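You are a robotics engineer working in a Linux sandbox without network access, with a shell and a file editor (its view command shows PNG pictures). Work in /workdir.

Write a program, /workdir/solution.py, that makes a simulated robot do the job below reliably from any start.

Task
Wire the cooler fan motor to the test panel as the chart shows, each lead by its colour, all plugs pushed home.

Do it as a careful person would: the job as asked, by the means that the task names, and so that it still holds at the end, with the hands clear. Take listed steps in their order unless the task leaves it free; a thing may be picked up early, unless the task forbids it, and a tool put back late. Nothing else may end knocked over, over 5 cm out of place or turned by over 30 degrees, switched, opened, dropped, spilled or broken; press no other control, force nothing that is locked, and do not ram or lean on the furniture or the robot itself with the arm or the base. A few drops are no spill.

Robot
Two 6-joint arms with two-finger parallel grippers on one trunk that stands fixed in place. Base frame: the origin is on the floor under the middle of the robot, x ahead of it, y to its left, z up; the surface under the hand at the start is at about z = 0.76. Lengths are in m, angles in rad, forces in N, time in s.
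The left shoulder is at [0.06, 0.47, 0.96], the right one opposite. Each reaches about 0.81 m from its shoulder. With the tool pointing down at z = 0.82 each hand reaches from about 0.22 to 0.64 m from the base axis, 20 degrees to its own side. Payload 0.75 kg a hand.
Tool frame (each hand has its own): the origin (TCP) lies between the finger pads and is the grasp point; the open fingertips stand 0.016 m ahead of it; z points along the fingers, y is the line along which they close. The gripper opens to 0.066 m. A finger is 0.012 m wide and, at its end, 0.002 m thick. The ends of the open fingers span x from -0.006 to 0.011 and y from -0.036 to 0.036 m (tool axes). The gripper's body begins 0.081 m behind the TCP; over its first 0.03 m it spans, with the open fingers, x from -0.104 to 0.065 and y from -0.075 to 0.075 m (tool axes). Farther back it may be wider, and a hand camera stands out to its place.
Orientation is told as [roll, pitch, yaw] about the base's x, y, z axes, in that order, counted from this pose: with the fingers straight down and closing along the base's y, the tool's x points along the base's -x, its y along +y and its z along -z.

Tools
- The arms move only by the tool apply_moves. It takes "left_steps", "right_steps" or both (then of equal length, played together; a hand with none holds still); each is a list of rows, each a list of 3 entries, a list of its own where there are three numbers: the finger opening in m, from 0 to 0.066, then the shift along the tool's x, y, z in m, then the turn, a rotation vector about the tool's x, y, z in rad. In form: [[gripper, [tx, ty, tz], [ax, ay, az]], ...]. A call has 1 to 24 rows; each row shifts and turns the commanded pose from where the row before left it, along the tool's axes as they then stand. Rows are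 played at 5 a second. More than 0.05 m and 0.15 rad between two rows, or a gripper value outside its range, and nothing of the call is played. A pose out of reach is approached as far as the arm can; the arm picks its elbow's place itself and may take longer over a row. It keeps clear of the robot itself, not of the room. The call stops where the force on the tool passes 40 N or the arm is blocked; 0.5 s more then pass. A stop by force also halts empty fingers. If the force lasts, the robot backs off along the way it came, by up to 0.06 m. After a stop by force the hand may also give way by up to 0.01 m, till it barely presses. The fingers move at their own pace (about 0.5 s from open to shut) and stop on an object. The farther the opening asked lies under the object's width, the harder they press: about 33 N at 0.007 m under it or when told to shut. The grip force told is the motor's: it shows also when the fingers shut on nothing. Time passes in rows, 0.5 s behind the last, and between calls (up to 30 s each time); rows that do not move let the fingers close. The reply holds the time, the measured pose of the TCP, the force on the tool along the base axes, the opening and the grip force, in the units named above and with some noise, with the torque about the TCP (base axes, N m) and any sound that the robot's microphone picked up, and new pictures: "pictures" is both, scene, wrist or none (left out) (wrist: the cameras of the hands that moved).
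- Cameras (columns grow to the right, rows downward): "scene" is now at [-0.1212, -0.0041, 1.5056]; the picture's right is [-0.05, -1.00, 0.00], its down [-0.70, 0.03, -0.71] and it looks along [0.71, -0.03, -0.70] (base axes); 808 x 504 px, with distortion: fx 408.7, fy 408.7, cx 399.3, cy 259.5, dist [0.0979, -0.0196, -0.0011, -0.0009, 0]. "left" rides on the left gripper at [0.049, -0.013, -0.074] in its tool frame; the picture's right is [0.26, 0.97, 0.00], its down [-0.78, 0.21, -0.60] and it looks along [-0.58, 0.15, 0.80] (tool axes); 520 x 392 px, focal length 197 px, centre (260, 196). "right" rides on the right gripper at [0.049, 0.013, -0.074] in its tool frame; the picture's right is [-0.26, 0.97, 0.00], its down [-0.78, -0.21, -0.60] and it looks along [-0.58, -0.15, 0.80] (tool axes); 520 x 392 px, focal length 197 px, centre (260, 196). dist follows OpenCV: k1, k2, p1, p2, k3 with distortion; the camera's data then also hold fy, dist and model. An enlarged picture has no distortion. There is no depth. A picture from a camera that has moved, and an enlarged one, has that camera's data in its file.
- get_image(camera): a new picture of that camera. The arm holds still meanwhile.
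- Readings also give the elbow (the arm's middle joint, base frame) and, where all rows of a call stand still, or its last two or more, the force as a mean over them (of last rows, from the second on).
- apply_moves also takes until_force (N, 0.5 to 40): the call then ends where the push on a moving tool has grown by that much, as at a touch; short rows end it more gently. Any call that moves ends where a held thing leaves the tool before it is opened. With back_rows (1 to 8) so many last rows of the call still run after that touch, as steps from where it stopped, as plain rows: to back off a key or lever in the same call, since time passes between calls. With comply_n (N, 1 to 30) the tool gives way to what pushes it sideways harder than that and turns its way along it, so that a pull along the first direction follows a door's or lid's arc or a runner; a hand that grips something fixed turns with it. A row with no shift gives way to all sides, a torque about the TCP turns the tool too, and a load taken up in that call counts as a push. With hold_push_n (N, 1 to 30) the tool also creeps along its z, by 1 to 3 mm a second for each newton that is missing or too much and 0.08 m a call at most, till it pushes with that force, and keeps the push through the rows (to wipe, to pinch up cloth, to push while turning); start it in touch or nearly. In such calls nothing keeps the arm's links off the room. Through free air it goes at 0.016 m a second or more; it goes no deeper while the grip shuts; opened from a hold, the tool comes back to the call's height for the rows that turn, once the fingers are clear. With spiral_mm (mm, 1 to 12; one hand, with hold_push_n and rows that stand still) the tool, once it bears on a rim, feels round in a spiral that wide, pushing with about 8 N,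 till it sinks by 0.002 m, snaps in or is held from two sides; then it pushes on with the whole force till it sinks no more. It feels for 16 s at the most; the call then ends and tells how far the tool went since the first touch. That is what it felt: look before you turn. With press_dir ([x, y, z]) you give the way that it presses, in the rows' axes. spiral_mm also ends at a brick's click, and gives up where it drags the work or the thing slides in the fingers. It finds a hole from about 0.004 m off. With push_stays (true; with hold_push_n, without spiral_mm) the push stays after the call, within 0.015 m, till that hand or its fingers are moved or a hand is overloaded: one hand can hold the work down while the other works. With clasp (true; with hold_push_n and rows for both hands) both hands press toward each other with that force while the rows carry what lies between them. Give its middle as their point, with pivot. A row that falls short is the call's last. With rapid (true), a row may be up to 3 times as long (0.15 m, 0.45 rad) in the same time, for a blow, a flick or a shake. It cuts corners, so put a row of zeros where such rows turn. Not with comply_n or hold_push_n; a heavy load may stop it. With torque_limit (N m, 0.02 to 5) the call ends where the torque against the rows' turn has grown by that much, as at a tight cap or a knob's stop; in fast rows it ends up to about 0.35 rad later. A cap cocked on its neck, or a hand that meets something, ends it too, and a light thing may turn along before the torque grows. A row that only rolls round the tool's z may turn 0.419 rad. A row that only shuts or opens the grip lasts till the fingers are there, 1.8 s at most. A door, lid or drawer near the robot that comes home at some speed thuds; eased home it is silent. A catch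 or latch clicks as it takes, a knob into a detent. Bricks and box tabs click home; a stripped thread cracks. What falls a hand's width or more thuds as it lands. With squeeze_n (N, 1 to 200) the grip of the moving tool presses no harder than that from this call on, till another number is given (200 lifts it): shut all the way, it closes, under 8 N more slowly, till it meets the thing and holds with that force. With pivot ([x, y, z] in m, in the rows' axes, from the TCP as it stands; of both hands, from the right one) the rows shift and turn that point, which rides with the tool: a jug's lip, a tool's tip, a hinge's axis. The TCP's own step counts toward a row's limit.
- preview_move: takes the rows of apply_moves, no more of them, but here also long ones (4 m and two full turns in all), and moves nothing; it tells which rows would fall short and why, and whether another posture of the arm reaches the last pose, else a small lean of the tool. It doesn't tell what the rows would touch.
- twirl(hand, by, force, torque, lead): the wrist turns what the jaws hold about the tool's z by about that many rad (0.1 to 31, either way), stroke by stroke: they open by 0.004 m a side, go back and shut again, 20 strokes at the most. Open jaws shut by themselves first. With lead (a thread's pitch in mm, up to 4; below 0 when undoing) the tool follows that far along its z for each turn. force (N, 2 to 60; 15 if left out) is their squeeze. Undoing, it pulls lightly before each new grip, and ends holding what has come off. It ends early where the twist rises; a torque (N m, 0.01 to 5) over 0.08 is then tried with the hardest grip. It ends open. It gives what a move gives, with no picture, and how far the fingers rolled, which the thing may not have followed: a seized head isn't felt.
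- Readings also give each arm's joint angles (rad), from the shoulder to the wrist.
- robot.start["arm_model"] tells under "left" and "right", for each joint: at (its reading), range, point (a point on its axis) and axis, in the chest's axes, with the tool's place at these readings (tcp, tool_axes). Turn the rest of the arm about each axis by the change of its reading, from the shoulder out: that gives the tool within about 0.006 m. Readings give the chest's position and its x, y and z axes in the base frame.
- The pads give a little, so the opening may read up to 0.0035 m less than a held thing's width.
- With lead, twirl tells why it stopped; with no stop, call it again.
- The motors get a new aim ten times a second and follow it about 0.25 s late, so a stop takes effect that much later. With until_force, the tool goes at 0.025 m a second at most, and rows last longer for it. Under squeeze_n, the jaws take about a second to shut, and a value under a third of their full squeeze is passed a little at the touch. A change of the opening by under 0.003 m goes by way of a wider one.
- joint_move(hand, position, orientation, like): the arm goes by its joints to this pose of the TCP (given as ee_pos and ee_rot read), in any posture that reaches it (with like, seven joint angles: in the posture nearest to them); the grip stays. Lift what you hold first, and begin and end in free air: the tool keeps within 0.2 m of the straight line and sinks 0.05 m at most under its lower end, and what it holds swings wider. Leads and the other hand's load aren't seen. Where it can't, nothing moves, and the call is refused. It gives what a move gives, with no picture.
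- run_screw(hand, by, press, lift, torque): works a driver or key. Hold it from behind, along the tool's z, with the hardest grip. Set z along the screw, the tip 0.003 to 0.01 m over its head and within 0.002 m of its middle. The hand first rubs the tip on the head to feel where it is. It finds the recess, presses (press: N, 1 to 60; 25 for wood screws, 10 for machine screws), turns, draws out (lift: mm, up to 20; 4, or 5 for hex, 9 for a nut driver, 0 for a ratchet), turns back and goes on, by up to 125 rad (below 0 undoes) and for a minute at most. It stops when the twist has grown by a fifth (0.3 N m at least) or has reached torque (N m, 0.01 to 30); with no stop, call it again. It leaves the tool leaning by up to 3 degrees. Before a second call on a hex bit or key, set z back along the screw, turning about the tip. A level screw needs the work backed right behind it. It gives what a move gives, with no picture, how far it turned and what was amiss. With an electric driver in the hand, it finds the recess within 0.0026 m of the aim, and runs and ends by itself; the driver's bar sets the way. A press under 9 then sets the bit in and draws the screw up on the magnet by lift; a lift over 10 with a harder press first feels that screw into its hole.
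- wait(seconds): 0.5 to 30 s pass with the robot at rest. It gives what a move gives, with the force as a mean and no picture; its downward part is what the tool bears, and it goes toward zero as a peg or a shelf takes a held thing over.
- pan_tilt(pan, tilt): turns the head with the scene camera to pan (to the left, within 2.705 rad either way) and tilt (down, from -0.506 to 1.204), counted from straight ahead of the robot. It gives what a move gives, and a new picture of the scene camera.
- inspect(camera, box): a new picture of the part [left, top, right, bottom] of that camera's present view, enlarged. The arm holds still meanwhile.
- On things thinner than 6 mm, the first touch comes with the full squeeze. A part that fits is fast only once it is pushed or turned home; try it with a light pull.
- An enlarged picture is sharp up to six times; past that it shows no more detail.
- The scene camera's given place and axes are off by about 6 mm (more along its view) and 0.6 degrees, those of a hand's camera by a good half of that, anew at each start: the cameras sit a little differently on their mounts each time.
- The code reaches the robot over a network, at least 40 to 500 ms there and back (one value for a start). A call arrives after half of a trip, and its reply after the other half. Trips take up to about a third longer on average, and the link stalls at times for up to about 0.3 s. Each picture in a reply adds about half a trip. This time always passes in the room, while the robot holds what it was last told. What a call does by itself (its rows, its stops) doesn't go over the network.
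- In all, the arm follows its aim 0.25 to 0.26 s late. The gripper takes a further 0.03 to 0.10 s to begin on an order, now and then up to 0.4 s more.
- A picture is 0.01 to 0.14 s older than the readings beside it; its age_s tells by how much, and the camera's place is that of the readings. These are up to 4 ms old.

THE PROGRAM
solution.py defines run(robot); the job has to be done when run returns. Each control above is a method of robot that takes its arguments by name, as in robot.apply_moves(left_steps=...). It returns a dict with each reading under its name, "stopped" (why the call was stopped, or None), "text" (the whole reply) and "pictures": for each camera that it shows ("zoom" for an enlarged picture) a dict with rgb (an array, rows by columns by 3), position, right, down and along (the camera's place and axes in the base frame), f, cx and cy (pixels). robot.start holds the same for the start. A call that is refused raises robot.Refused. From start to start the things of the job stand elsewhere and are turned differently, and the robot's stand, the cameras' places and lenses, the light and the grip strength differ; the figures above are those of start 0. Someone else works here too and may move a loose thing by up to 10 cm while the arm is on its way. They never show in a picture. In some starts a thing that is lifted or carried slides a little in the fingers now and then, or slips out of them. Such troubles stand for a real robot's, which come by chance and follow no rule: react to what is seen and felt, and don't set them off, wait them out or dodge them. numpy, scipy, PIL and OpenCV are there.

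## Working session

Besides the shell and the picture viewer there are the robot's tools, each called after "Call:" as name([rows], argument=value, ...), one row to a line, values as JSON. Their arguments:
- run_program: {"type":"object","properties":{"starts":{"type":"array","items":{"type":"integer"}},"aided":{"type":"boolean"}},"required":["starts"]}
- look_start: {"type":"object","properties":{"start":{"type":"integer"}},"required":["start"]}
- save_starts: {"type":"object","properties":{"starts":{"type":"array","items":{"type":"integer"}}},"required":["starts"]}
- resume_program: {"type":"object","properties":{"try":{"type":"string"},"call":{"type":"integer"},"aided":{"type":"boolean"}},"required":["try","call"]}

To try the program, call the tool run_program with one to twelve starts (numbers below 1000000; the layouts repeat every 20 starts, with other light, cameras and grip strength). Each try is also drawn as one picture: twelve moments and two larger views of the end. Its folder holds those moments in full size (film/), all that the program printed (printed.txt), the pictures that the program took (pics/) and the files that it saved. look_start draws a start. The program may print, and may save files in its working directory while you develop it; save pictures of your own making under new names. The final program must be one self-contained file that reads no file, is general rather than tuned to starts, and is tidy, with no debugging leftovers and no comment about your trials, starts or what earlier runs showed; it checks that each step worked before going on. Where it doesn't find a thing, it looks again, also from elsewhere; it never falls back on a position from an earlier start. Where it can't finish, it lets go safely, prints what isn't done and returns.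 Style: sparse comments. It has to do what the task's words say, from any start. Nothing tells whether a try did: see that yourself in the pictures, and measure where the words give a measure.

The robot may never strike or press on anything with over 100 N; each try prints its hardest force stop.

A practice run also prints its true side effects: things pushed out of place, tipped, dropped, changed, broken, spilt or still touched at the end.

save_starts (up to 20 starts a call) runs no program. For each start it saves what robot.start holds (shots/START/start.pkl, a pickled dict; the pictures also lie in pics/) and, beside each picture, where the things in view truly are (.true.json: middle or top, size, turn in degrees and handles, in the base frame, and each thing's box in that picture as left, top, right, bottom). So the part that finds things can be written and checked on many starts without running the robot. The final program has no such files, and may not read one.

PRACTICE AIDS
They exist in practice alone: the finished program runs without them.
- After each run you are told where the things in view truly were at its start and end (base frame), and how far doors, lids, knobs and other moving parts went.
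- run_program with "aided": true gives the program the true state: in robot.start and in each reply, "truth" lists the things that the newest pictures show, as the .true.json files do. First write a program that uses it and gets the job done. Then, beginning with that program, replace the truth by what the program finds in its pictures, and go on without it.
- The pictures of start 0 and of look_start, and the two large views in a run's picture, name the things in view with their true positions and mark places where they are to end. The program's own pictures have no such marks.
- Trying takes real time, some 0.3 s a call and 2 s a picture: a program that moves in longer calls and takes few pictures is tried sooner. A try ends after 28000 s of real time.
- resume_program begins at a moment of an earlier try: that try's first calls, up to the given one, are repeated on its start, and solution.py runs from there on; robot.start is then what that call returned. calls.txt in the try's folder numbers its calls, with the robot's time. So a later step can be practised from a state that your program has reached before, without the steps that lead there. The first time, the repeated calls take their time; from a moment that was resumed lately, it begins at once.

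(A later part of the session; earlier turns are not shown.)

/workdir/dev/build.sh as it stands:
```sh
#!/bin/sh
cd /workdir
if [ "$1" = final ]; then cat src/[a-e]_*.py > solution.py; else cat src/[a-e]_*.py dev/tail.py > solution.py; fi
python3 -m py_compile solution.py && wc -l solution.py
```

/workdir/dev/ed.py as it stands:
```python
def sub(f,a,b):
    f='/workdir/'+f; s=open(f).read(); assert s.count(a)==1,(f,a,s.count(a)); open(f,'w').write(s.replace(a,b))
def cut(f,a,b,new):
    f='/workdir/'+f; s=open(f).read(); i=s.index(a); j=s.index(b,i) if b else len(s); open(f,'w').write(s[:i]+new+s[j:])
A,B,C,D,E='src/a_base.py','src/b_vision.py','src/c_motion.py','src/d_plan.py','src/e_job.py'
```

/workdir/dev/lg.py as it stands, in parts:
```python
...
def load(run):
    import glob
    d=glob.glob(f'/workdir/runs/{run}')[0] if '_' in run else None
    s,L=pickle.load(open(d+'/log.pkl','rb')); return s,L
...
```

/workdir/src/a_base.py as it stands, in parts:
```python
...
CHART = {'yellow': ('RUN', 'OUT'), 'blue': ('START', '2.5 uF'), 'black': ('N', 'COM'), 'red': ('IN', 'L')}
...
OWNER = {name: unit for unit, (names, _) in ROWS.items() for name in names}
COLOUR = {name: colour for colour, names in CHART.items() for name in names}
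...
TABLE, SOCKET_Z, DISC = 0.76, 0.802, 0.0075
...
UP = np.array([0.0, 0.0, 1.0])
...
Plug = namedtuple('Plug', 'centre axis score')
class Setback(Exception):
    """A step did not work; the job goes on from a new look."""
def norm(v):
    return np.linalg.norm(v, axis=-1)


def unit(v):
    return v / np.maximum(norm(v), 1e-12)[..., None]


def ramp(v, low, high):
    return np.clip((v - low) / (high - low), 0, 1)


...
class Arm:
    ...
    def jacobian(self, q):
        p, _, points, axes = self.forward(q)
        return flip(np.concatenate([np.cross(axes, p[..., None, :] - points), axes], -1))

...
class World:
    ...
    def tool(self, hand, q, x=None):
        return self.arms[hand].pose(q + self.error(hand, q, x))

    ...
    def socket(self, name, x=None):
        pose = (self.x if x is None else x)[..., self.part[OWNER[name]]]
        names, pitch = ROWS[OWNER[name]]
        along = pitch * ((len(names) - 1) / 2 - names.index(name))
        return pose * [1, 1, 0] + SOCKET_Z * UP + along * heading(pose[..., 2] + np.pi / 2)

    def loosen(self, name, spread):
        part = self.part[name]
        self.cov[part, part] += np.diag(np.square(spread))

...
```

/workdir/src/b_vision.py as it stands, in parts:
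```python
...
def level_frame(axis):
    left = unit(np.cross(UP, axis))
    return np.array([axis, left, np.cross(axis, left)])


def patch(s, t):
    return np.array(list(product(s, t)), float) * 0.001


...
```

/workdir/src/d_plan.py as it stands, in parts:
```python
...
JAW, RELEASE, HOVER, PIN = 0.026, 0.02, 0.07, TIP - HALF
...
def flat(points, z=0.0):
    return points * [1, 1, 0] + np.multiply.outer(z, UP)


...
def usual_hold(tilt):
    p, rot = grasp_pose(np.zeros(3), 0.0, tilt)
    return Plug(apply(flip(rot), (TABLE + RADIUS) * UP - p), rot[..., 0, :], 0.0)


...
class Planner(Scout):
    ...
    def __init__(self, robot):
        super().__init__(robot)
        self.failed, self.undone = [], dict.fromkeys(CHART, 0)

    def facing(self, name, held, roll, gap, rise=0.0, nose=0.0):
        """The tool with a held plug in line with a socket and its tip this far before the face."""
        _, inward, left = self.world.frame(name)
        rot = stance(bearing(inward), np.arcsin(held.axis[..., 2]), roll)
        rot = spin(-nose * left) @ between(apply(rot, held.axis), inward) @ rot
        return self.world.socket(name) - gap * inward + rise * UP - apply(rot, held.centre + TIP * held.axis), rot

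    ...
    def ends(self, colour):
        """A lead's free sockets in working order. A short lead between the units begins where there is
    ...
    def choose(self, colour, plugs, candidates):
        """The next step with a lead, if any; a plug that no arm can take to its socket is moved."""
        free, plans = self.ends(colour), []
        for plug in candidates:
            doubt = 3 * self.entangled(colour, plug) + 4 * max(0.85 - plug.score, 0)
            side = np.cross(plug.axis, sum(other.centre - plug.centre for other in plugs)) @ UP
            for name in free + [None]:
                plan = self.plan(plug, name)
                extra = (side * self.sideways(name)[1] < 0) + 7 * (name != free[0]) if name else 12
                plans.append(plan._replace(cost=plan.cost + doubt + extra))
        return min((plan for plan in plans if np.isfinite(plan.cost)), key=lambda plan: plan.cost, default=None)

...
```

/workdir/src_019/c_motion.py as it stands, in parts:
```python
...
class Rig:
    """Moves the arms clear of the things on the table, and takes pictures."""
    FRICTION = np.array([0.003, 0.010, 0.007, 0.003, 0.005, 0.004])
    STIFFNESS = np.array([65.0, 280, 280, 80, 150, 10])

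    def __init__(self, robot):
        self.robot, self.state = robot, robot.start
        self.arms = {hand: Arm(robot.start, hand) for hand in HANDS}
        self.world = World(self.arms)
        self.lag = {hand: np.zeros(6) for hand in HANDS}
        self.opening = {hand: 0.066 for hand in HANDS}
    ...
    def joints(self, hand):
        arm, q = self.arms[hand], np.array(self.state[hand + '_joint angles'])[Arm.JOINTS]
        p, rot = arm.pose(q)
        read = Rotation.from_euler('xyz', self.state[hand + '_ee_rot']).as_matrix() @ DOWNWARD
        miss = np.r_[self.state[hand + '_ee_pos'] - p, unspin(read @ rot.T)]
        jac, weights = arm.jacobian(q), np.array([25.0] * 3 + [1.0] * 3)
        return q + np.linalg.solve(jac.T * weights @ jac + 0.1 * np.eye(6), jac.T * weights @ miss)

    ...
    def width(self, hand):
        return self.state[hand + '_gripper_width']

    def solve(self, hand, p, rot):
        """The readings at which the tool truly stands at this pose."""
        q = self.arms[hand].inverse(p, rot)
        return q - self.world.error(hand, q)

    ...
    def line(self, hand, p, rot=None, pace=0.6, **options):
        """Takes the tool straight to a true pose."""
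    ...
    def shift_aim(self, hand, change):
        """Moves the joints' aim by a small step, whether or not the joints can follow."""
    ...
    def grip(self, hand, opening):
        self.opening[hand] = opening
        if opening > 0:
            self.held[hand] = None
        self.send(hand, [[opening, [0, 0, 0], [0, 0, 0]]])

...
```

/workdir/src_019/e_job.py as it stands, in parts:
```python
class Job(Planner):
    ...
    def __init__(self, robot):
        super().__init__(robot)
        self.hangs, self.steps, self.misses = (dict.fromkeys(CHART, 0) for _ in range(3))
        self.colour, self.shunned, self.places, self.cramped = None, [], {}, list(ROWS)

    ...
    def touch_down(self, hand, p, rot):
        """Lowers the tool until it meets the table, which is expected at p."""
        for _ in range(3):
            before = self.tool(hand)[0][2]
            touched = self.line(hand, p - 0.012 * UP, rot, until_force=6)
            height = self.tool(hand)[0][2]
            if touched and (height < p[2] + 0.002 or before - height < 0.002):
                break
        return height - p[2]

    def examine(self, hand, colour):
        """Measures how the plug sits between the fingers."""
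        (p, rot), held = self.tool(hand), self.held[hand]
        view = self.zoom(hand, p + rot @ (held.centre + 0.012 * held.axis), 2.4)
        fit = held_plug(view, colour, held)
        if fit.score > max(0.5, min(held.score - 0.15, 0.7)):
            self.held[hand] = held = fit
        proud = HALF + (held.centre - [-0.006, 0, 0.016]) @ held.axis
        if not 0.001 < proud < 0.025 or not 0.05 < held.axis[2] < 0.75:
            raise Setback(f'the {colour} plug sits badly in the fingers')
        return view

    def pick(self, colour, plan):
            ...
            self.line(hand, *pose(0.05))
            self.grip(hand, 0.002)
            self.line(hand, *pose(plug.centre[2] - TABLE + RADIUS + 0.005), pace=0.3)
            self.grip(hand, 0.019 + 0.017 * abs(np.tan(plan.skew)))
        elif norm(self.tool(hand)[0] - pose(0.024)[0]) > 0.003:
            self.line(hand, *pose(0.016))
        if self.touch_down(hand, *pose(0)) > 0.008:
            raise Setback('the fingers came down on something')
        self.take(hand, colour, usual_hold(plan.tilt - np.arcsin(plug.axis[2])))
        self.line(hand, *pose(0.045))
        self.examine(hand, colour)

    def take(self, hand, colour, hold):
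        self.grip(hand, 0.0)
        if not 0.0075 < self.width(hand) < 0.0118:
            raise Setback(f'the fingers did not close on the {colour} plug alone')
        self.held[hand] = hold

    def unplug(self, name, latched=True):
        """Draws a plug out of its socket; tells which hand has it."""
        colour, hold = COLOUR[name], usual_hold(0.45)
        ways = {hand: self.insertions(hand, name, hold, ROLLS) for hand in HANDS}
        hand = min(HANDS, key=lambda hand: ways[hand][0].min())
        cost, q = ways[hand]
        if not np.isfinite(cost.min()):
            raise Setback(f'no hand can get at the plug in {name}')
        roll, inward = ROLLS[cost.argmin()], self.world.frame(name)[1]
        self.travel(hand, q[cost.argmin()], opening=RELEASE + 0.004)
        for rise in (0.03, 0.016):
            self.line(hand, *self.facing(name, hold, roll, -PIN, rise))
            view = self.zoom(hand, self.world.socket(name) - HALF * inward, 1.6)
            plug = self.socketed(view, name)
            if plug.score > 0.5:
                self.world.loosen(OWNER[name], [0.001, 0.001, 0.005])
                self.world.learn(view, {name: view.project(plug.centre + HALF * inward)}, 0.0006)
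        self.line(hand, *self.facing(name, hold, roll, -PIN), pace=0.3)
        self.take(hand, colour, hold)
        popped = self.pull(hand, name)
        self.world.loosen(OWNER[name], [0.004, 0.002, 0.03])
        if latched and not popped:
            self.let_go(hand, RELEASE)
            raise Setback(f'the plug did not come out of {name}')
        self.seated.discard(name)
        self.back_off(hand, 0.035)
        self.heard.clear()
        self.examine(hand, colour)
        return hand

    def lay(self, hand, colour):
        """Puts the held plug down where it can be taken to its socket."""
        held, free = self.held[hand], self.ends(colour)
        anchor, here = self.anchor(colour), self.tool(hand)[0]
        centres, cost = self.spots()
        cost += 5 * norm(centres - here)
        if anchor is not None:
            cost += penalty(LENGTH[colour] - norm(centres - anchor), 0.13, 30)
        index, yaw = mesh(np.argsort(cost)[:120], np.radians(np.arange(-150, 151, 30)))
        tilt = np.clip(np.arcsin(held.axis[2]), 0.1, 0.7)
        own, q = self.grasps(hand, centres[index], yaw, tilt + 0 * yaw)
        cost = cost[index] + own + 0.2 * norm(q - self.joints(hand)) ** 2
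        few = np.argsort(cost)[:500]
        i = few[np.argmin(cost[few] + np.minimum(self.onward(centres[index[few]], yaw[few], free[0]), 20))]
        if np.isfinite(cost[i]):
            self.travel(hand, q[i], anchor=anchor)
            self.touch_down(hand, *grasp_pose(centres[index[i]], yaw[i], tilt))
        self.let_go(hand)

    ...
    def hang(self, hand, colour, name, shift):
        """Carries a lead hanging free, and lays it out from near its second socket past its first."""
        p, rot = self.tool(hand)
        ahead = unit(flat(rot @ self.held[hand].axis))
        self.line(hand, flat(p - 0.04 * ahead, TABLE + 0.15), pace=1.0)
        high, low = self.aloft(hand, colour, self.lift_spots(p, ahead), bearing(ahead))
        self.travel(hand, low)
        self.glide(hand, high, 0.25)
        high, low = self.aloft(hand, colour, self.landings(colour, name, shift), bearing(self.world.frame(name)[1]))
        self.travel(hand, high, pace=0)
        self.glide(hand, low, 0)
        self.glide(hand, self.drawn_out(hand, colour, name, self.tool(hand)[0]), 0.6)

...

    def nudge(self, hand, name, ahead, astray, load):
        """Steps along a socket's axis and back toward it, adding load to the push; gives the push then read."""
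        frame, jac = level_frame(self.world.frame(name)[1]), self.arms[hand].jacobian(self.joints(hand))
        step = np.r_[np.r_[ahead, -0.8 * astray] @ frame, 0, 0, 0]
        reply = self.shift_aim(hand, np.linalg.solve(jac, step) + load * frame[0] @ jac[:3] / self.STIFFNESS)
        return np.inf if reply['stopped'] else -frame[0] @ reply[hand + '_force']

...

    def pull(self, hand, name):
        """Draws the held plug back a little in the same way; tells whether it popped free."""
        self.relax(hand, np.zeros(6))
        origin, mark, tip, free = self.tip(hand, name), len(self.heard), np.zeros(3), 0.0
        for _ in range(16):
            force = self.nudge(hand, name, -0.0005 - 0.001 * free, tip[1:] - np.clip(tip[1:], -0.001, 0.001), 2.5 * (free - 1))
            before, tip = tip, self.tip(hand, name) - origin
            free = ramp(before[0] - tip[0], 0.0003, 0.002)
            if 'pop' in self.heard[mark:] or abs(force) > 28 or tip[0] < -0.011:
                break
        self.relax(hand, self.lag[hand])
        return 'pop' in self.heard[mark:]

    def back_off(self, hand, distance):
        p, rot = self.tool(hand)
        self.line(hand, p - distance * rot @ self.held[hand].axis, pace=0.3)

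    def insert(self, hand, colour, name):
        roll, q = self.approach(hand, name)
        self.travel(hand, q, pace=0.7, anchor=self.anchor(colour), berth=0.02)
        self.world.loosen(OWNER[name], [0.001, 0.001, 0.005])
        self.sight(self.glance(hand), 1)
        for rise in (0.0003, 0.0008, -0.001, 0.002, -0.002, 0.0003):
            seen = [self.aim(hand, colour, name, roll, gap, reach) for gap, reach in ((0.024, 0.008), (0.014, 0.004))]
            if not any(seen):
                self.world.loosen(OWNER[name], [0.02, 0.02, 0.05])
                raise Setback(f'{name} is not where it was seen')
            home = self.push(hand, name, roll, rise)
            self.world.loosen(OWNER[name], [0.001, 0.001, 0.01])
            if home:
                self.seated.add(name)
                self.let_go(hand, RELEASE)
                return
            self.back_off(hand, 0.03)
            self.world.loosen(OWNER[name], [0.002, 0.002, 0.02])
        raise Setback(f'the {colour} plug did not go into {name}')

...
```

```bash
cd /workdir && cat > dev/fs.py <<'EOF'
import pickle,glob,re,numpy as np
exec(open('src/a_base.py').read())
rng=np.random.default_rng(0)
P=[]
for f in sorted(glob.glob('dev/fr_019_*.pkl')):
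    D=pickle.load(open(f,'rb')); tr=open('runs/'+f[7:-4]+'/trace.txt').read()
    ids=[int(m) for m in re.findall(r'^ *(\d+)   push \(',tr,re.M)]
    for h in D:
        for x in D[h]:
            if x['i'] in ids: P.append(x['jac'])
print(len(P))
def sim(jac,F,mode,true):
    lag_true=rng.uniform(-1,1,6)*true; lag=np.clip(lag_true+rng.normal(0,0.003,6),-1.6*F,1.6*F); off=lag_true-lag
    q=np.zeros(6); t0=np.array([-0.014,rng.normal(0,0.002),rng.normal(0,0.002)])
    def tip(): d=jac@q; return t0+d[:3]+np.cross(d[3:],[0.03,0,-0.01])
    def go(c):
        nonlocal q
        q=np.clip(q,c+off-true,c+off+true)
    step=np.linalg.solve(jac,np.r_[[-0.007,0,0]-tip(),rng.normal(0,0.01,3)])
    if mode!='noline':
        l2=lag+(F*np.sign(step)-lag)*np.minimum(1,abs(step)/0.001); c=q+step+l2; q0=q; go(c)
        lag=np.where(abs(q-q0)>2.5*F,l2,np.clip(c-q,-1.6*F,1.6*F)); off=off+(c-q)-lag
    n=0
    while tip()[0]<0 and n<45:
        n+=1; t=tip(); ahead=0.0025
        if 'slow' in mode and t[0]>-0.006: ahead=0.0005+0.002*ramp(norm(t[1:]),0.002,0.0008)
        ch=np.linalg.solve(jac,np.r_[ahead,-0.8*t[1:],0,0,0])
        if 'ff' in mode:
            way=np.sign(ch); need=F-way*lag
            ch=ch+way*need*(need>0.5*F)*ramp(abs(ch),0.0005,0.002)*(0.75 if '75' in mode else 1)
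        c=q+lag+ch; go(c); lag=c-q
    t1=tip(); s=(0-t[0])/(t1[0]-t[0]+1e-9) if n else 1
    return norm((t+s*(t1-t))[1:]) if n else norm(t1[1:]),n
for sh in (0.010,0.0125,0.015):
  F=np.array([0.003,sh,0.007,0.003,0.005,0.004])
  for mode in ('plain','slow','ff','ff75','ffslow','ff75slow'):
    rng=np.random.default_rng(0); R=[]
    for jac in P*10:
        true=np.array([0.003,0.013,0.008,0.003,0.005,0.004])*np.exp(rng.normal(0,0.3,6))
        R.append(sim(jac,F,mode,true))
    R=np.array(R); print(sh,mode.ljust(9),'err mm 50/80/90/97',np.percentile(R[:,0]*1e3,[50,80,90,97]).round(2),'>1mm %.2f'%np.mean(R[:,0]>0.001),'steps %.1f'%R[:,1].mean())
EOF
python3 dev/fs.py
```

```text
104
0.01 plain     err mm 50/80/90/97 [0.22 0.61 1.8  3.48] >1mm 0.15 steps 3.3
0.01 slow      err mm 50/80/90/97 [0.2  0.57 1.53 2.94] >1mm 0.15 steps 4.0
0.01 ff        err mm 50/80/90/97 [0.19 0.9  1.51 2.95] >1mm 0.18 steps 3.3
0.01 ff75      err mm 50/80/90/97 [0.21 0.75 1.5  2.61] >1mm 0.15 steps 3.3
0.01 ffslow    err mm 50/80/90/97 [0.16 0.63 1.13 1.99] >1mm 0.13 steps 4.0
0.01 ff75slow  err mm 50/80/90/97 [0.17 0.52 0.93 1.64] >1mm 0.09 steps 3.9
0.0125 plain     err mm 50/80/90/97 [0.18 0.54 1.75 3.83] >1mm 0.14 steps 3.3
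0.0125 slow      err mm 50/80/90/97 [0.17 0.5  1.38 2.93] >1mm 0.13 steps 4.0
0.0125 ff        err mm 50/80/90/97 [0.18 0.89 1.7  3.06] >1mm 0.18 steps 3.4
0.0125 ff75      err mm 50/80/90/97 [0.18 0.75 1.43 2.78] >1mm 0.16 steps 3.4
0.0125 ffslow    err mm 50/80/90/97 [0.15 0.77 1.44 2.56] >1mm 0.15 steps 4.2
0.0125 ff75slow  err mm 50/80/90/97 [0.16 0.56 1.03 1.83] >1mm 0.10 steps 3.9
0.015 plain     err mm 50/80/90/97 [0.17 0.58 1.63 3.9 ] >1mm 0.15 steps 3.4
0.015 slow      err mm 50/80/90/97 [0.17 0.58 1.51 2.93] >1mm 0.15 steps 4.1
0.015 ff        err mm 50/80/90/97 [0.2  1.15 2.07 4.  ] >1mm 0.23 steps 3.5
0.015 ff75      err mm 50/80/90/97 [0.19 0.89 1.67 2.94] >1mm 0.18 steps 3.5
0.015 ffslow    err mm 50/80/90/97 [0.19 1.11 1.91 3.46] >1mm 0.22 steps 4.7
0.015 ff75slow  err mm 50/80/90/97 [0.17 0.68 1.21 1.89] >1mm 0.13 steps 4.1
```

```bash
cd /workdir && python3 - <<'EOF'
s=open('dev/fs.py').read()
s=s.replace("def sim(jac,F,mode,true):","def sim(jac,F,mode,true,gap=0.007,k=0.75,zone=0.006,low=0.0005,gain=0.8,th=0.5):").replace("[-0.007,0,0]","[-gap,0,0]").replace("t[0]>-0.006: ahead=0.0005+0.002*ramp","t[0]>-zone: ahead=low+(0.0025-low)*ramp").replace("(0.75 if '75' in mode else 1)","k").replace("-0.8*t[1:]","-gain*t[1:]").replace("need>0.5*F","need>th*F")
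s=s[:s.index("for sh in")]+'''
F=np.array([0.003,0.0125,0.007,0.003,0.005,0.004])
for mode,kw in [('ffslow',{}),('ffslow',dict(gap=0.010)),('ffslow',dict(gap=0.012)),('ffslow',dict(gap=0.012,zone=1)),('slow',dict(gap=0.012)),('plain',dict(gap=0.012)),('ffslow',dict(gap=0.012,k=0.5)),('ffslow',dict(gap=0.012,k=0.5,th=0.8)),('ffslow',dict(gap=0.012,k=0.6,th=0)),('ffslow',dict(gap=0.012,k=0.5,low=0)),('ffslow',dict(gap=0.012,k=0.5,gain=0.5)),('ff',dict(gap=0.012,k=0.5)),('noline',{}),('ffslow',dict(gap=0.010,k=0.5,zone=1)),('ffslow',dict(gap=0.010,k=0.5,zone=1,low=0.001))]:
    rng=np.random.default_rng(0); R=[]
    for jac in P*10:
        true=np.array([0.003,0.013,0.008,0.003,0.005,0.004])*np.exp(rng.normal(0,0.3,6))
        R.append(sim(jac,F,mode,true,**kw))
    R=np.array(R); print(mode.ljust(7),str(kw).ljust(50),np.percentile(R[:,0]*1e3,[50,80,90,97]).round(2),'>1mm %.3f'%np.mean(R[:,0]>0.001),'steps %.1f'%R[:,1].mean())
'''
open('dev/fs.py','w').write(s)
EOF
python3 dev/fs.py
```

```text
104
ffslow  {}                                                 [0.16 0.56 1.03 1.83] >1mm 0.105 steps 3.9
ffslow  {'gap': 0.01}                                      [0.16 0.7  1.1  1.81] >1mm 0.125 steps 5.0
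ffslow  {'gap': 0.012}                                     [0.19 0.84 1.16 1.8 ] >1mm 0.144 steps 5.7
ffslow  {'gap': 0.012, 'zone': 1}                          [0.16 0.85 1.2  1.72] >1mm 0.161 steps 7.3
slow    {'gap': 0.012}                                     [0.15 0.42 1.62 4.05] >1mm 0.132 steps 6.4
plain   {'gap': 0.012}                                     [0.16 1.34 3.52 5.27] >1mm 0.221 steps 5.6
ffslow  {'gap': 0.012, 'k': 0.5}                           [0.2  0.65 1.03 1.5 ] >1mm 0.113 steps 5.7
ffslow  {'gap': 0.012, 'k': 0.5, 'th': 0.8}                [0.15 0.42 0.76 1.23] >1mm 0.056 steps 5.8
ffslow  {'gap': 0.012, 'k': 0.6, 'th': 0}                  [0.54 1.05 1.29 1.63] >1mm 0.225 steps 5.9
ffslow  {'gap': 0.012, 'k': 0.5, 'low': 0}                 [0.2  0.64 0.97 1.27] >1mm 0.088 steps 6.0
ffslow  {'gap': 0.012, 'k': 0.5, 'gain': 0.5}              [0.37 0.93 1.33 1.91] >1mm 0.183 steps 6.1
ff      {'gap': 0.012, 'k': 0.5}                           [0.22 0.89 1.41 2.5 ] >1mm 0.171 steps 5.4
noline  {}                                                 [0.22 0.65 2.45 4.41] >1mm 0.169 steps 6.7
ffslow  {'gap': 0.01, 'k': 0.5, 'zone': 1}                 [0.15 0.48 0.88 1.41] >1mm 0.079 steps 6.4
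ffslow  {'gap': 0.01, 'k': 0.5, 'zone': 1, 'low': 0.001}   [0.17 0.49 0.88 1.49] >1mm 0.083 steps 5.7
```

```bash
cd /workdir && python3 - <<'EOF'
s=open('dev/fs.py').read()
s=s.replace("th=0.5):","th=0.5,r0=0.0005,r1=0.002,e0=0.002,e1=0.0008,top=1):").replace("ramp(abs(ch),0.0005,0.002)","ramp(abs(ch),r0,r1)").replace("ramp(norm(t[1:]),0.002,0.0008)","ramp(norm(t[1:]),e0,e1)").replace("way*need*(need>th*F)","way*np.maximum(top*F-way*lag,0)*(need>th*F)")
s=s[:s.index("for mode,kw")]+'''
import random
from multiprocessing import Pool
def one(seed):
    global rng
    r=random.Random(seed); kw=dict(gap=r.choice([0.007,0.009,0.011]),k=r.choice([0.5,0.75,1]),top=r.choice([0,0.25,0.5,0.75,1]),th=r.choice([0,0.8]),gain=r.choice([0.8,1]),zone=r.choice([0.005,1]),low=r.choice([0.0003,0.0007]),r1=r.choice([0.001,0.002,0.004]),e0=r.choice([0.0015,0.002]),e1=0.0005)
    rng=np.random.default_rng(0); R=[]
    for jac in P*6:
        true=np.array([0.003,0.013,0.008,0.003,0.005,0.004])*np.exp(rng.normal(0,0.3,6))
        R.append(sim(jac,F,'ffslow',true,**kw))
    R=np.array(R); return np.mean(ramp(R[:,0],0.0005,0.002)),R[:,1].mean(),kw
with Pool(4) as p: O=p.map(one,range(160))
for a,b,kw in sorted(O,key=lambda o:o[0]+0.004*o[1])[:12]: print('%.3f %.1f'%(a,b),*('%s=%s'%x for x in kw.items()))
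'''
open('dev/fs.py','w').write(s)
EOF
nproc; time python3 dev/fs.py
```

```text
2
104
0.018 7.6 gap=0.011 k=0.5 top=0.5 th=0.8 gain=0.8 zone=1 low=0.0007 r1=0.002 e0=0.0015 e1=0.0005
0.021 6.9 gap=0.011 k=1 top=0.25 th=0.8 gain=0.8 zone=1 low=0.0007 r1=0.001 e0=0.002 e1=0.0005
0.025 7.5 gap=0.011 k=0.75 top=0.25 th=0 gain=0.8 zone=1 low=0.0007 r1=0.002 e0=0.0015 e1=0.0005
0.025 7.5 gap=0.011 k=0.75 top=0.25 th=0.8 gain=0.8 zone=1 low=0.0007 r1=0.002 e0=0.0015 e1=0.0005
0.035 5.2 gap=0.011 k=1 top=0.5 th=0 gain=1 zone=0.005 low=0.0007 r1=0.001 e0=0.0015 e1=0.0005
0.035 5.4 gap=0.011 k=0.75 top=0.25 th=0 gain=0.8 zone=0.005 low=0.0007 r1=0.002 e0=0.0015 e1=0.0005
0.037 5.3 gap=0.011 k=0.5 top=0.75 th=0.8 gain=0.8 zone=0.005 low=0.0007 r1=0.002 e0=0.002 e1=0.0005
0.034 6.2 gap=0.009 k=0.5 top=1 th=0.8 gain=0.8 zone=1 low=0.0007 r1=0.004 e0=0.0015 e1=0.0005
0.038 5.3 gap=0.011 k=0.5 top=1 th=0.8 gain=0.8 zone=0.005 low=0.0007 r1=0.002 e0=0.0015 e1=0.0005
0.042 4.6 gap=0.009 k=0.5 top=1 th=0.8 gain=0.8 zone=0.005 low=0.0007 r1=0.004 e0=0.0015 e1=0.0005
0.042 4.6 gap=0.009 k=0.5 top=1 th=0.8 gain=0.8 zone=0.005 low=0.0007 r1=0.004 e0=0.0015 e1=0.0005
0.042 4.6 gap=0.009 k=0.75 top=0.5 th=0.8 gain=1 zone=0.005 low=0.0007 r1=0.004 e0=0.0015 e1=0.0005
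real	2m26.641s
user	4m46.880s
sys	0m0.255s
```

```bash
cd /workdir && cat > dev/td.py <<'EOF'
import pickle,sys,re,numpy as np
for a in sys.argv[1:]:
    d,i=a.split(':'); s,l=pickle.load(open('runs/%s/log.pkl'%d,'rb')); i=int(i); print(a)
    for j in range(i-6,i+2):
        n,k,r=l[j]
        if n!='apply_moves': continue
        h='left' if 'left_steps' in k else 'right'
        print(' ',j+1,len(k[h+'_steps']),k.get('until_force'),np.round(np.array(r[h+'_ee_pos'])*1e3,1),np.round(r[h+'_force'],1),round(r[h+'_gripper_width']*1e3,1),str(r['stopped'])[:60])
EOF
python3 dev/td.py 019_start88:72 019_start91:176 019_start92:200 019_start98:152; grep -h touch_down runs/019*/trace.txt | awk '{printf "%.0f ", $NF*1000}'
```

```text
019_start88:72
  67 21 None [383.5 -28.7 842.2] [-4.7 -9.6  2.7] 25.9 None
  69 4 None [382.8 -27.5 802.6] [-1.1 -1.4  2.9] 25.9 None
  71 3 6 [382.  -28.2 798.3] [ -5.5 -10.9  -0.8] 25.9 stopped in row 2 (right hand): the force on the tool changed
  72 3 6 [382.5 -27.5 796.9] [ -6.6 -11.8  -0.2] 25.9 stopped in row 2 (right hand): the force on the tool changed
  73 1 None [382.6 -27.4 797. ] [ -5.6 -11.8   0.8] 25.9 None
  74 1 None [382.6 -27.3 797.2] [ -5.4 -11.4  -0.2] 25.9 None
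019_start91:176
  171 3 None [ 334.7 -107.9  832.3] [ 2.2  3.9 -4.9] 26.0 None
  172 1 None [ 334.9 -107.2  833.3] [ 0.  -0.4 -4. ] 1.6 None
  173 5 None [ 336.6 -108.2  804.9] [0.6 1.9 2.6] 1.6 None
  174 1 None [ 337.1 -108.8  803.6] [1.  2.7 2.5] 19.1 None
  175 3 6 [ 337.7 -109.4  797.4] [ 0.1  1.  -2.4] 19.1 stopped in row 2 (right hand): the force on the tool changed
  176 3 6 [ 338.  -108.4  797.8] [ 0.5  0.3 -0.9] 19.1 stopped in row 2 (right hand): the force on the tool changed
  177 1 None [ 338.  -108.5  797.7] [ 2.1  4.4 -0.5] 25.7 None
  178 4 None [ 329.6 -102.5  848.5] [-0.1  0.6 -4.6] 25.7 None
019_start92:200
  195 22 None [377.6 -25.9 837.1] [ -8.2 -15.3   0.7] 25.8 None
  197 3 None [380.7 -30.4 803.6] [-4.5 -8.5  1.7] 25.8 None
  199 3 6 [380.1 -31.4 800.1] [-1.5 -3.   0.8] 25.8 stopped in row 1 (right hand): the force on the tool changed
  200 3 6 [379.8 -32.  800. ] [ -7.1 -11.5  -0.8] 25.8 stopped in row 1 (right hand): the force on the tool changed
  201 1 None [379.9 -31.9 800.1] [-3.  -5.4 -0.7] 25.8 None
  202 5 None [375.4 -21.7 851.8] [-4.5 -8.3 -2. ] 25.8 None
019_start98:152
  148 4 None [311.9 -44.8 801.9] [-1.  -0.5  2.7] 26.1 None
  150 3 6 [310.8 -46.5 794.1] [-0.7 -0.6 -2.3] 26.1 stopped in row 2 (right hand): the force on the tool changed
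  151 3 6 [312.4 -46.3 788. ] [ 1.7  2.6 -3.2] 26.1 stopped in row 2 (right hand): the force on the tool changed
  152 3 6 [312.8 -44.9 786.1] [-0.6 -1.4 -1. ] 26.1 stopped in row 3 (right hand): the force on the tool changed
  153 1 None [313.3 -44.3 788.2] [-0.8 -1.5 -0.7] 0.2 None
  154 1 None [313.2 -43.6 787.8] [ 3.2  7.4 -1. ] 26.0 None
-0 -1 6 -0 -1 -1 -1 -0 -1 -1 -2 -2 -2 -1 -2 -1 -1 -1 -1 -1 -0 -2 -1 -1 -1 -2 -1 -1 1 -0 1 -1 -3 1 -2 -2 1 18 -2 -0 -1 3 13 0 1 -2 -2 -2 -0 -1 12 -1 -1 0 -1 -1 3 1 5 6 20 6 3 4 -3 3 -2 -2 0 -2 0 -1 -1 -1 -0 -1 -2 -5 -2 8 -1 -2 -2 -1 -2 -2 -2 -2 -1 -2 -2 -1 -1 
```

```bash
cd /workdir && cat > dev/td2.py <<'EOF'
import pickle,sys,re,glob,numpy as np
O=[]
for d in sorted(glob.glob('runs/01[89]_*')):
    s,l=pickle.load(open(d+'/log.pkl','rb'))
    for i,v in re.findall(r'^ *(\d+)   touch_down .* -> (\S+)$',open(d+'/trace.txt').read(),re.M):
        i=int(i); n,k,r=l[i-1]; h='left' if 'left_steps' in k else 'right'; m=0
        while 'until_force' in l[i-1-m][1]: m+=1
        O.append((float(v)*1e3,r[h+'_force'][2],m,bool(r['stopped']),d[-2:]+':%d'%i))
O.sort()
A=np.array([o[:3] for o in O]); lo=A[:,0]<2
print(len(O),'low Fz pct',np.percentile(A[lo,1],[2,10,50,90,98]),'calls',np.bincount(A[lo,2].astype(int)))
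print(' '.join('%.0f/%.1f/%d%s(%s)'%(o[0],o[1],o[2],'' if o[3] else 'n',o[4]) for o in O if o[0]>=2))
EOF
python3 dev/td2.py
```

```text
171 low Fz pct [-3.964 -0.9    1.1    3.1    4.594] calls [  0 140  10   4]
3/2.1/2(92:251) 3/-1.3/2(88:212) 3/0.8/2(92:30) 3/2.0/2(92:429) 4/-0.9/2(92:298) 5/-3.7/3(62:310) 5/-0.3/2(92:153) 6/1.5/2(92:213) 6/2.2/2(92:165) 6/0.3/2(80:174) 8/-1.0/3(98:152) 11/-1.1/3(65:82) 12/-0.9/2(91:176) 13/-0.3/3(88:219) 15/0.2/2(64:70) 18/-0.2/2(88:72) 20/-0.8/2(92:200)
```

```bash
cd /workdir && cat > /tmp/e1.py <<'EOF'
from ed import *
sub(C,"[0.003, 0.010, 0.007,","[0.003, 0.012, 0.007,")
cut(E,"        for _ in range(3):\n            before = self.tool","    def examine",'''        for force in (6, 6, 9, 12):
            touched = self.line(hand, p - 0.012 * UP, rot, until_force=force)
            height = self.tool(hand)[0][2] - p[2]
            if touched and height < 0.002:
                break
        return height

''')
sub(E,"        cost += 5 * norm(centres - here)\n","        cost += (25 if anchor is None and not self.hangs[colour] else 5) * norm(centres - here)\n")
sub(E,"        self.line(hand, flat(p - 0.04 * ahead, TABLE + 0.15), pace=1.0)\n",
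'''        lifts = flat(p + 0.04 * np.array([-ahead, 0 * ahead, unit(flat(self.arms[hand].shoulder - p))]), TABLE + 0.15)
        self.line(hand, lifts[np.minimum(self.arms[hand].slack(self.solve(hand, lifts, rot)), 0.1).argmax()], pace=1.0)
''')
cut(E,"    def nudge(","    def pull(",'''    def nudge(self, hand, name, ahead, astray, load=None):
        """Steps along a socket's axis and back toward it, adding load to the push; gives the push then read.
        In free air, a joint that turns back is helped across its friction."""
        frame, jac = level_frame(self.world.frame(name)[1]), self.arms[hand].jacobian(self.joints(hand))
        change = np.linalg.solve(jac, np.r_[np.r_[ahead, -0.8 * astray] @ frame, 0, 0, 0])
        if load is None:
            way = np.sign(change)
            change += way * np.maximum(self.FRICTION / 4 - way * self.lag[hand], 0) * ramp(way * change, 0.0005, 0.0015)
        else:
            change += load * frame[0] @ jac[:3] / self.STIFFNESS
        reply = self.shift_aim(hand, change)
        return np.inf if reply['stopped'] else -frame[0] @ reply[hand + '_force']

    def relax(self, hand, slack):
        self.shift_aim(hand, np.clip(slack, -self.FRICTION, self.FRICTION) - self.lag[hand])

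    def regrip(self, hand, name):
        """Lets a half-entered plug line itself up with its socket."""
        held, drop = self.held[hand], 0.0
        self.grip(hand, 0.015)
        self.grip(hand, 0.0)
        while self.width(hand) < 0.0075 and drop < 0.008:
            self.grip(hand, 0.015)
            self.line(hand, self.tool(hand)[0] - 0.005 * UP, pace=0.3)
            self.grip(hand, 0.0)
            drop += 0.005
        rot, level = self.tool(hand)[1], np.array([1, 0, 1])
        self.hold(hand, COLOUR[name], Plug(held.centre + drop * rot[2] * level, unit(self.world.frame(name)[1] @ rot * level), 0))

    def creep(self, hand, name, roll, offset):
        """Brings the tip up to the face, the more slowly the farther it is off its line."""
        self.line(hand, *self.facing(name, self.held[hand], roll, 0.011), pace=0.3)
        for _ in range(20):
            tip = self.tip(hand, name)
            astray = tip[1:] - offset
            if tip[0] > -0.003 or self.nudge(hand, name, 0.0007 + 0.0018 * ramp(norm(astray), 0.0018, 0.0005), astray) > 20:
                break

    def push(self, hand, name, offset):
        """Feeds the pin in, steering the hand back on the axis at every step; tells whether it snapped home."""
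        slack, mark = self.lag[hand], len(self.heard)
        idle = min(-self.world.frame(name)[1] @ self.state[hand + '_force'], 15)
        tip, origin, free, stuck, eased, met = self.tip(hand, name), np.zeros(3), 1.0, 0, False, 0.0
        for _ in range(45):
            inside = tip[0] > 0.003
            astray = tip[1:] - np.clip(tip[1:], -0.0015, 0.0015) if inside else tip[1:] - offset
            load = (1 - free) * (2.5 if inside else 1.5 if stuck < 3 else 0)
            force = self.nudge(hand, name, 0.0005 + 0.002 * free, astray, load) - idle
            before, tip = tip, self.tip(hand, name) - origin
            free = ramp(tip[0] - before[0], 0.0003, 0.002)
            stuck += free < 0.5
            if 'snap' in self.heard[mark:]:
                break
            # A pin that enters goes on under a growing push; one on the rim stops dead, but may slip in when eased.
            if tip[0] < 0.003 and (stuck > 5 or force > 10):
                self.relax(hand, slack)
                before, tip, stuck, force = tip, self.tip(hand, name) - origin, 2, 0.0
                if tip[0] < before[0] + 0.0006:
                    return False
            met = tip[0] if force < 3.5 else met
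            entered = eased or tip[0] > max(0.006, met + 0.0025)
            if entered and not eased and (force > 13.5 or tip[0] > PIN):
                self.relax(hand, slack)
                self.regrip(hand, name)
                tip, eased, free = np.array([min(tip[0], 0.009), 0, 0]), True, 0.0
                origin = self.tip(hand, name) - tip
            elif force > (24 if entered else 17) or tip[0] > PIN + 0.004 or norm(tip[1:]) > 0.005:
                break
        self.relax(hand, slack)
        return self.heard[mark:][-1:] == ['snap']

''')
sub(E,'''        self.grip(hand, 0.0)
        if not 0.0075 < self.width(hand) < 0.0118:
            raise Setback(f'the fingers did not close on the {colour} plug alone')
        self.held[hand] = hold
''','''        if not 0.0075 < self.width(hand) < 0.0118:
            raise Setback(f'the fingers did not close on the {colour} plug alone')
        self.held[hand] = plug
''')
sub(E,"def take(self, hand, colour, hold):","def hold(self, hand, colour, plug):")
sub(E,"        self.take(hand, colour, usual_hold(","        self.grip(hand, 0.0)\n        self.hold(hand, colour, usual_hold(")
sub(E,"        self.take(hand, colour, hold)\n","        self.grip(hand, 0.0)\n        self.hold(hand, colour, hold)\n")
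sub(E,"        for rise in (0.0003, 0.0008, -0.001, 0.002, -0.002, 0.0003):\n",'''        offsets = patch(np.arange(-2, 2.1, 0.2), np.arange(-1.7, 2.4, 0.2))
        odds = np.exp(-(norm(offsets - [0, 0.0003]) / 0.0015) ** 2)
        for _ in range(6):
''')
sub(E,"            home = self.push(hand, name, roll, rise)\n",'''            self.creep(hand, name, roll, offsets[odds.argmax()])
            home, missed = self.push(hand, name, offsets[odds.argmax()]), self.tip(hand, name)[1:]
''')
sub(E,"            self.back_off(hand, 0.03)\n            self.world.loosen(OWNER[name], [0.002","            odds *= 1 - 0.8 * np.exp(-(norm(offsets - missed) / 0.0011) ** 2)\n            self.back_off(hand, 0.03)\n            self.world.loosen(OWNER[name], [0.002")
sub(E,"self.hangs, self.steps, self.misses = (dict.fromkeys(CHART, 0) for _ in range(3))","self.hangs, self.misses = dict.fromkeys(CHART, 0), dict.fromkeys(CHART, 0)")
sub(D,"self.failed, self.undone = [], dict.fromkeys(CHART, 0)","self.failed, self.undone, self.steps = [], dict.fromkeys(CHART, 0), dict.fromkeys(CHART, 0)")
sub(D,"""        free, plans = self.ends(colour), []
""","""        free, plans = self.ends(colour), []
        moving = 4 + 1.5 * self.steps[colour] if len(free) == 1 else 12
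""")
sub(D,"+ 7 * (name != free[0]) if name else 12","+ 5.5 * (name != free[0]) if name else moving")
EOF
PYTHONPATH=dev python3 /tmp/e1.py && dev/build.sh && grep -n "take(" src/*.py; python3 dev/fk.py 0 8 9 2>&1 | tail -22
```

```text
1826 solution.py
0 cal lllrrr clr 0.104 lee 0.021 slk 0.49 elb -0.50
0 yel l 1.6 RUN  clr 0.051 lee 0.030 slk 0.15 elb -0.49
0 blu l 0.9 START  clr 0.041 lee 0.012 slk 0.28 elb -0.51
0 bla r 0.9 N  clr 0.030 lee 0.027 slk 0.36 elb -0.50
0 red r 0.9 IN  clr 0.045 lee 0.018 slk 0.18 elb -0.50
8 cal lllrrr clr 0.102 lee 0.025 slk 0.49 elb -0.50
8 yel l 1.1 RUN  clr 0.039 lee 0.031 slk 0.27 elb -0.49
8 blu l 0.7 START  clr 0.042 lee 0.010 slk 0.27 elb -0.51
8 bla r 1.9 N  clr 0.042 lee 0.015 slk 0.23 elb -0.49
8 red r 1.0 IN  clr 0.043 lee 0.018 slk 0.22 elb -0.50
9 cal lllrrr clr 0.038 lee 0.013 slk 0.41 elb -0.51
9 yel l 1.6 RUN  clr 0.040 lee 0.016 slk 0.25 elb -0.51
9 blu l 0.8 START  clr 0.043 lee 0.014 slk 0.25 elb -0.51
9 bla r 1.2 N  clr 0.046 lee 0.011 slk 0.41 elb -0.51
9 red r 1.2 IN  clr 0.045 lee -0.024 slk 0.41 elb -0.55
9 motor 0.334 left moved 0.036 tilt 46 clr 0.015 lee 0.012 slk 0.50 elb -0.51
9 panel 0.319 right moved 0.033 tilt 46 clr 0.015 lee 0.022 slk 0.37 elb -0.48
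```

```bash
cd /workdir && cp solution.py /tmp/new.py && cat src_019/[a-e]_*.py dev/tail.py > solution.py && python3 dev/fk.py 9 2>&1 | grep red; cp /tmp/new.py solution.py; rm -rf src_020; cp -r src src_020
```

```text
9 red r 1.2 IN  clr 0.045 lee -0.024 slk 0.41 elb -0.55
```

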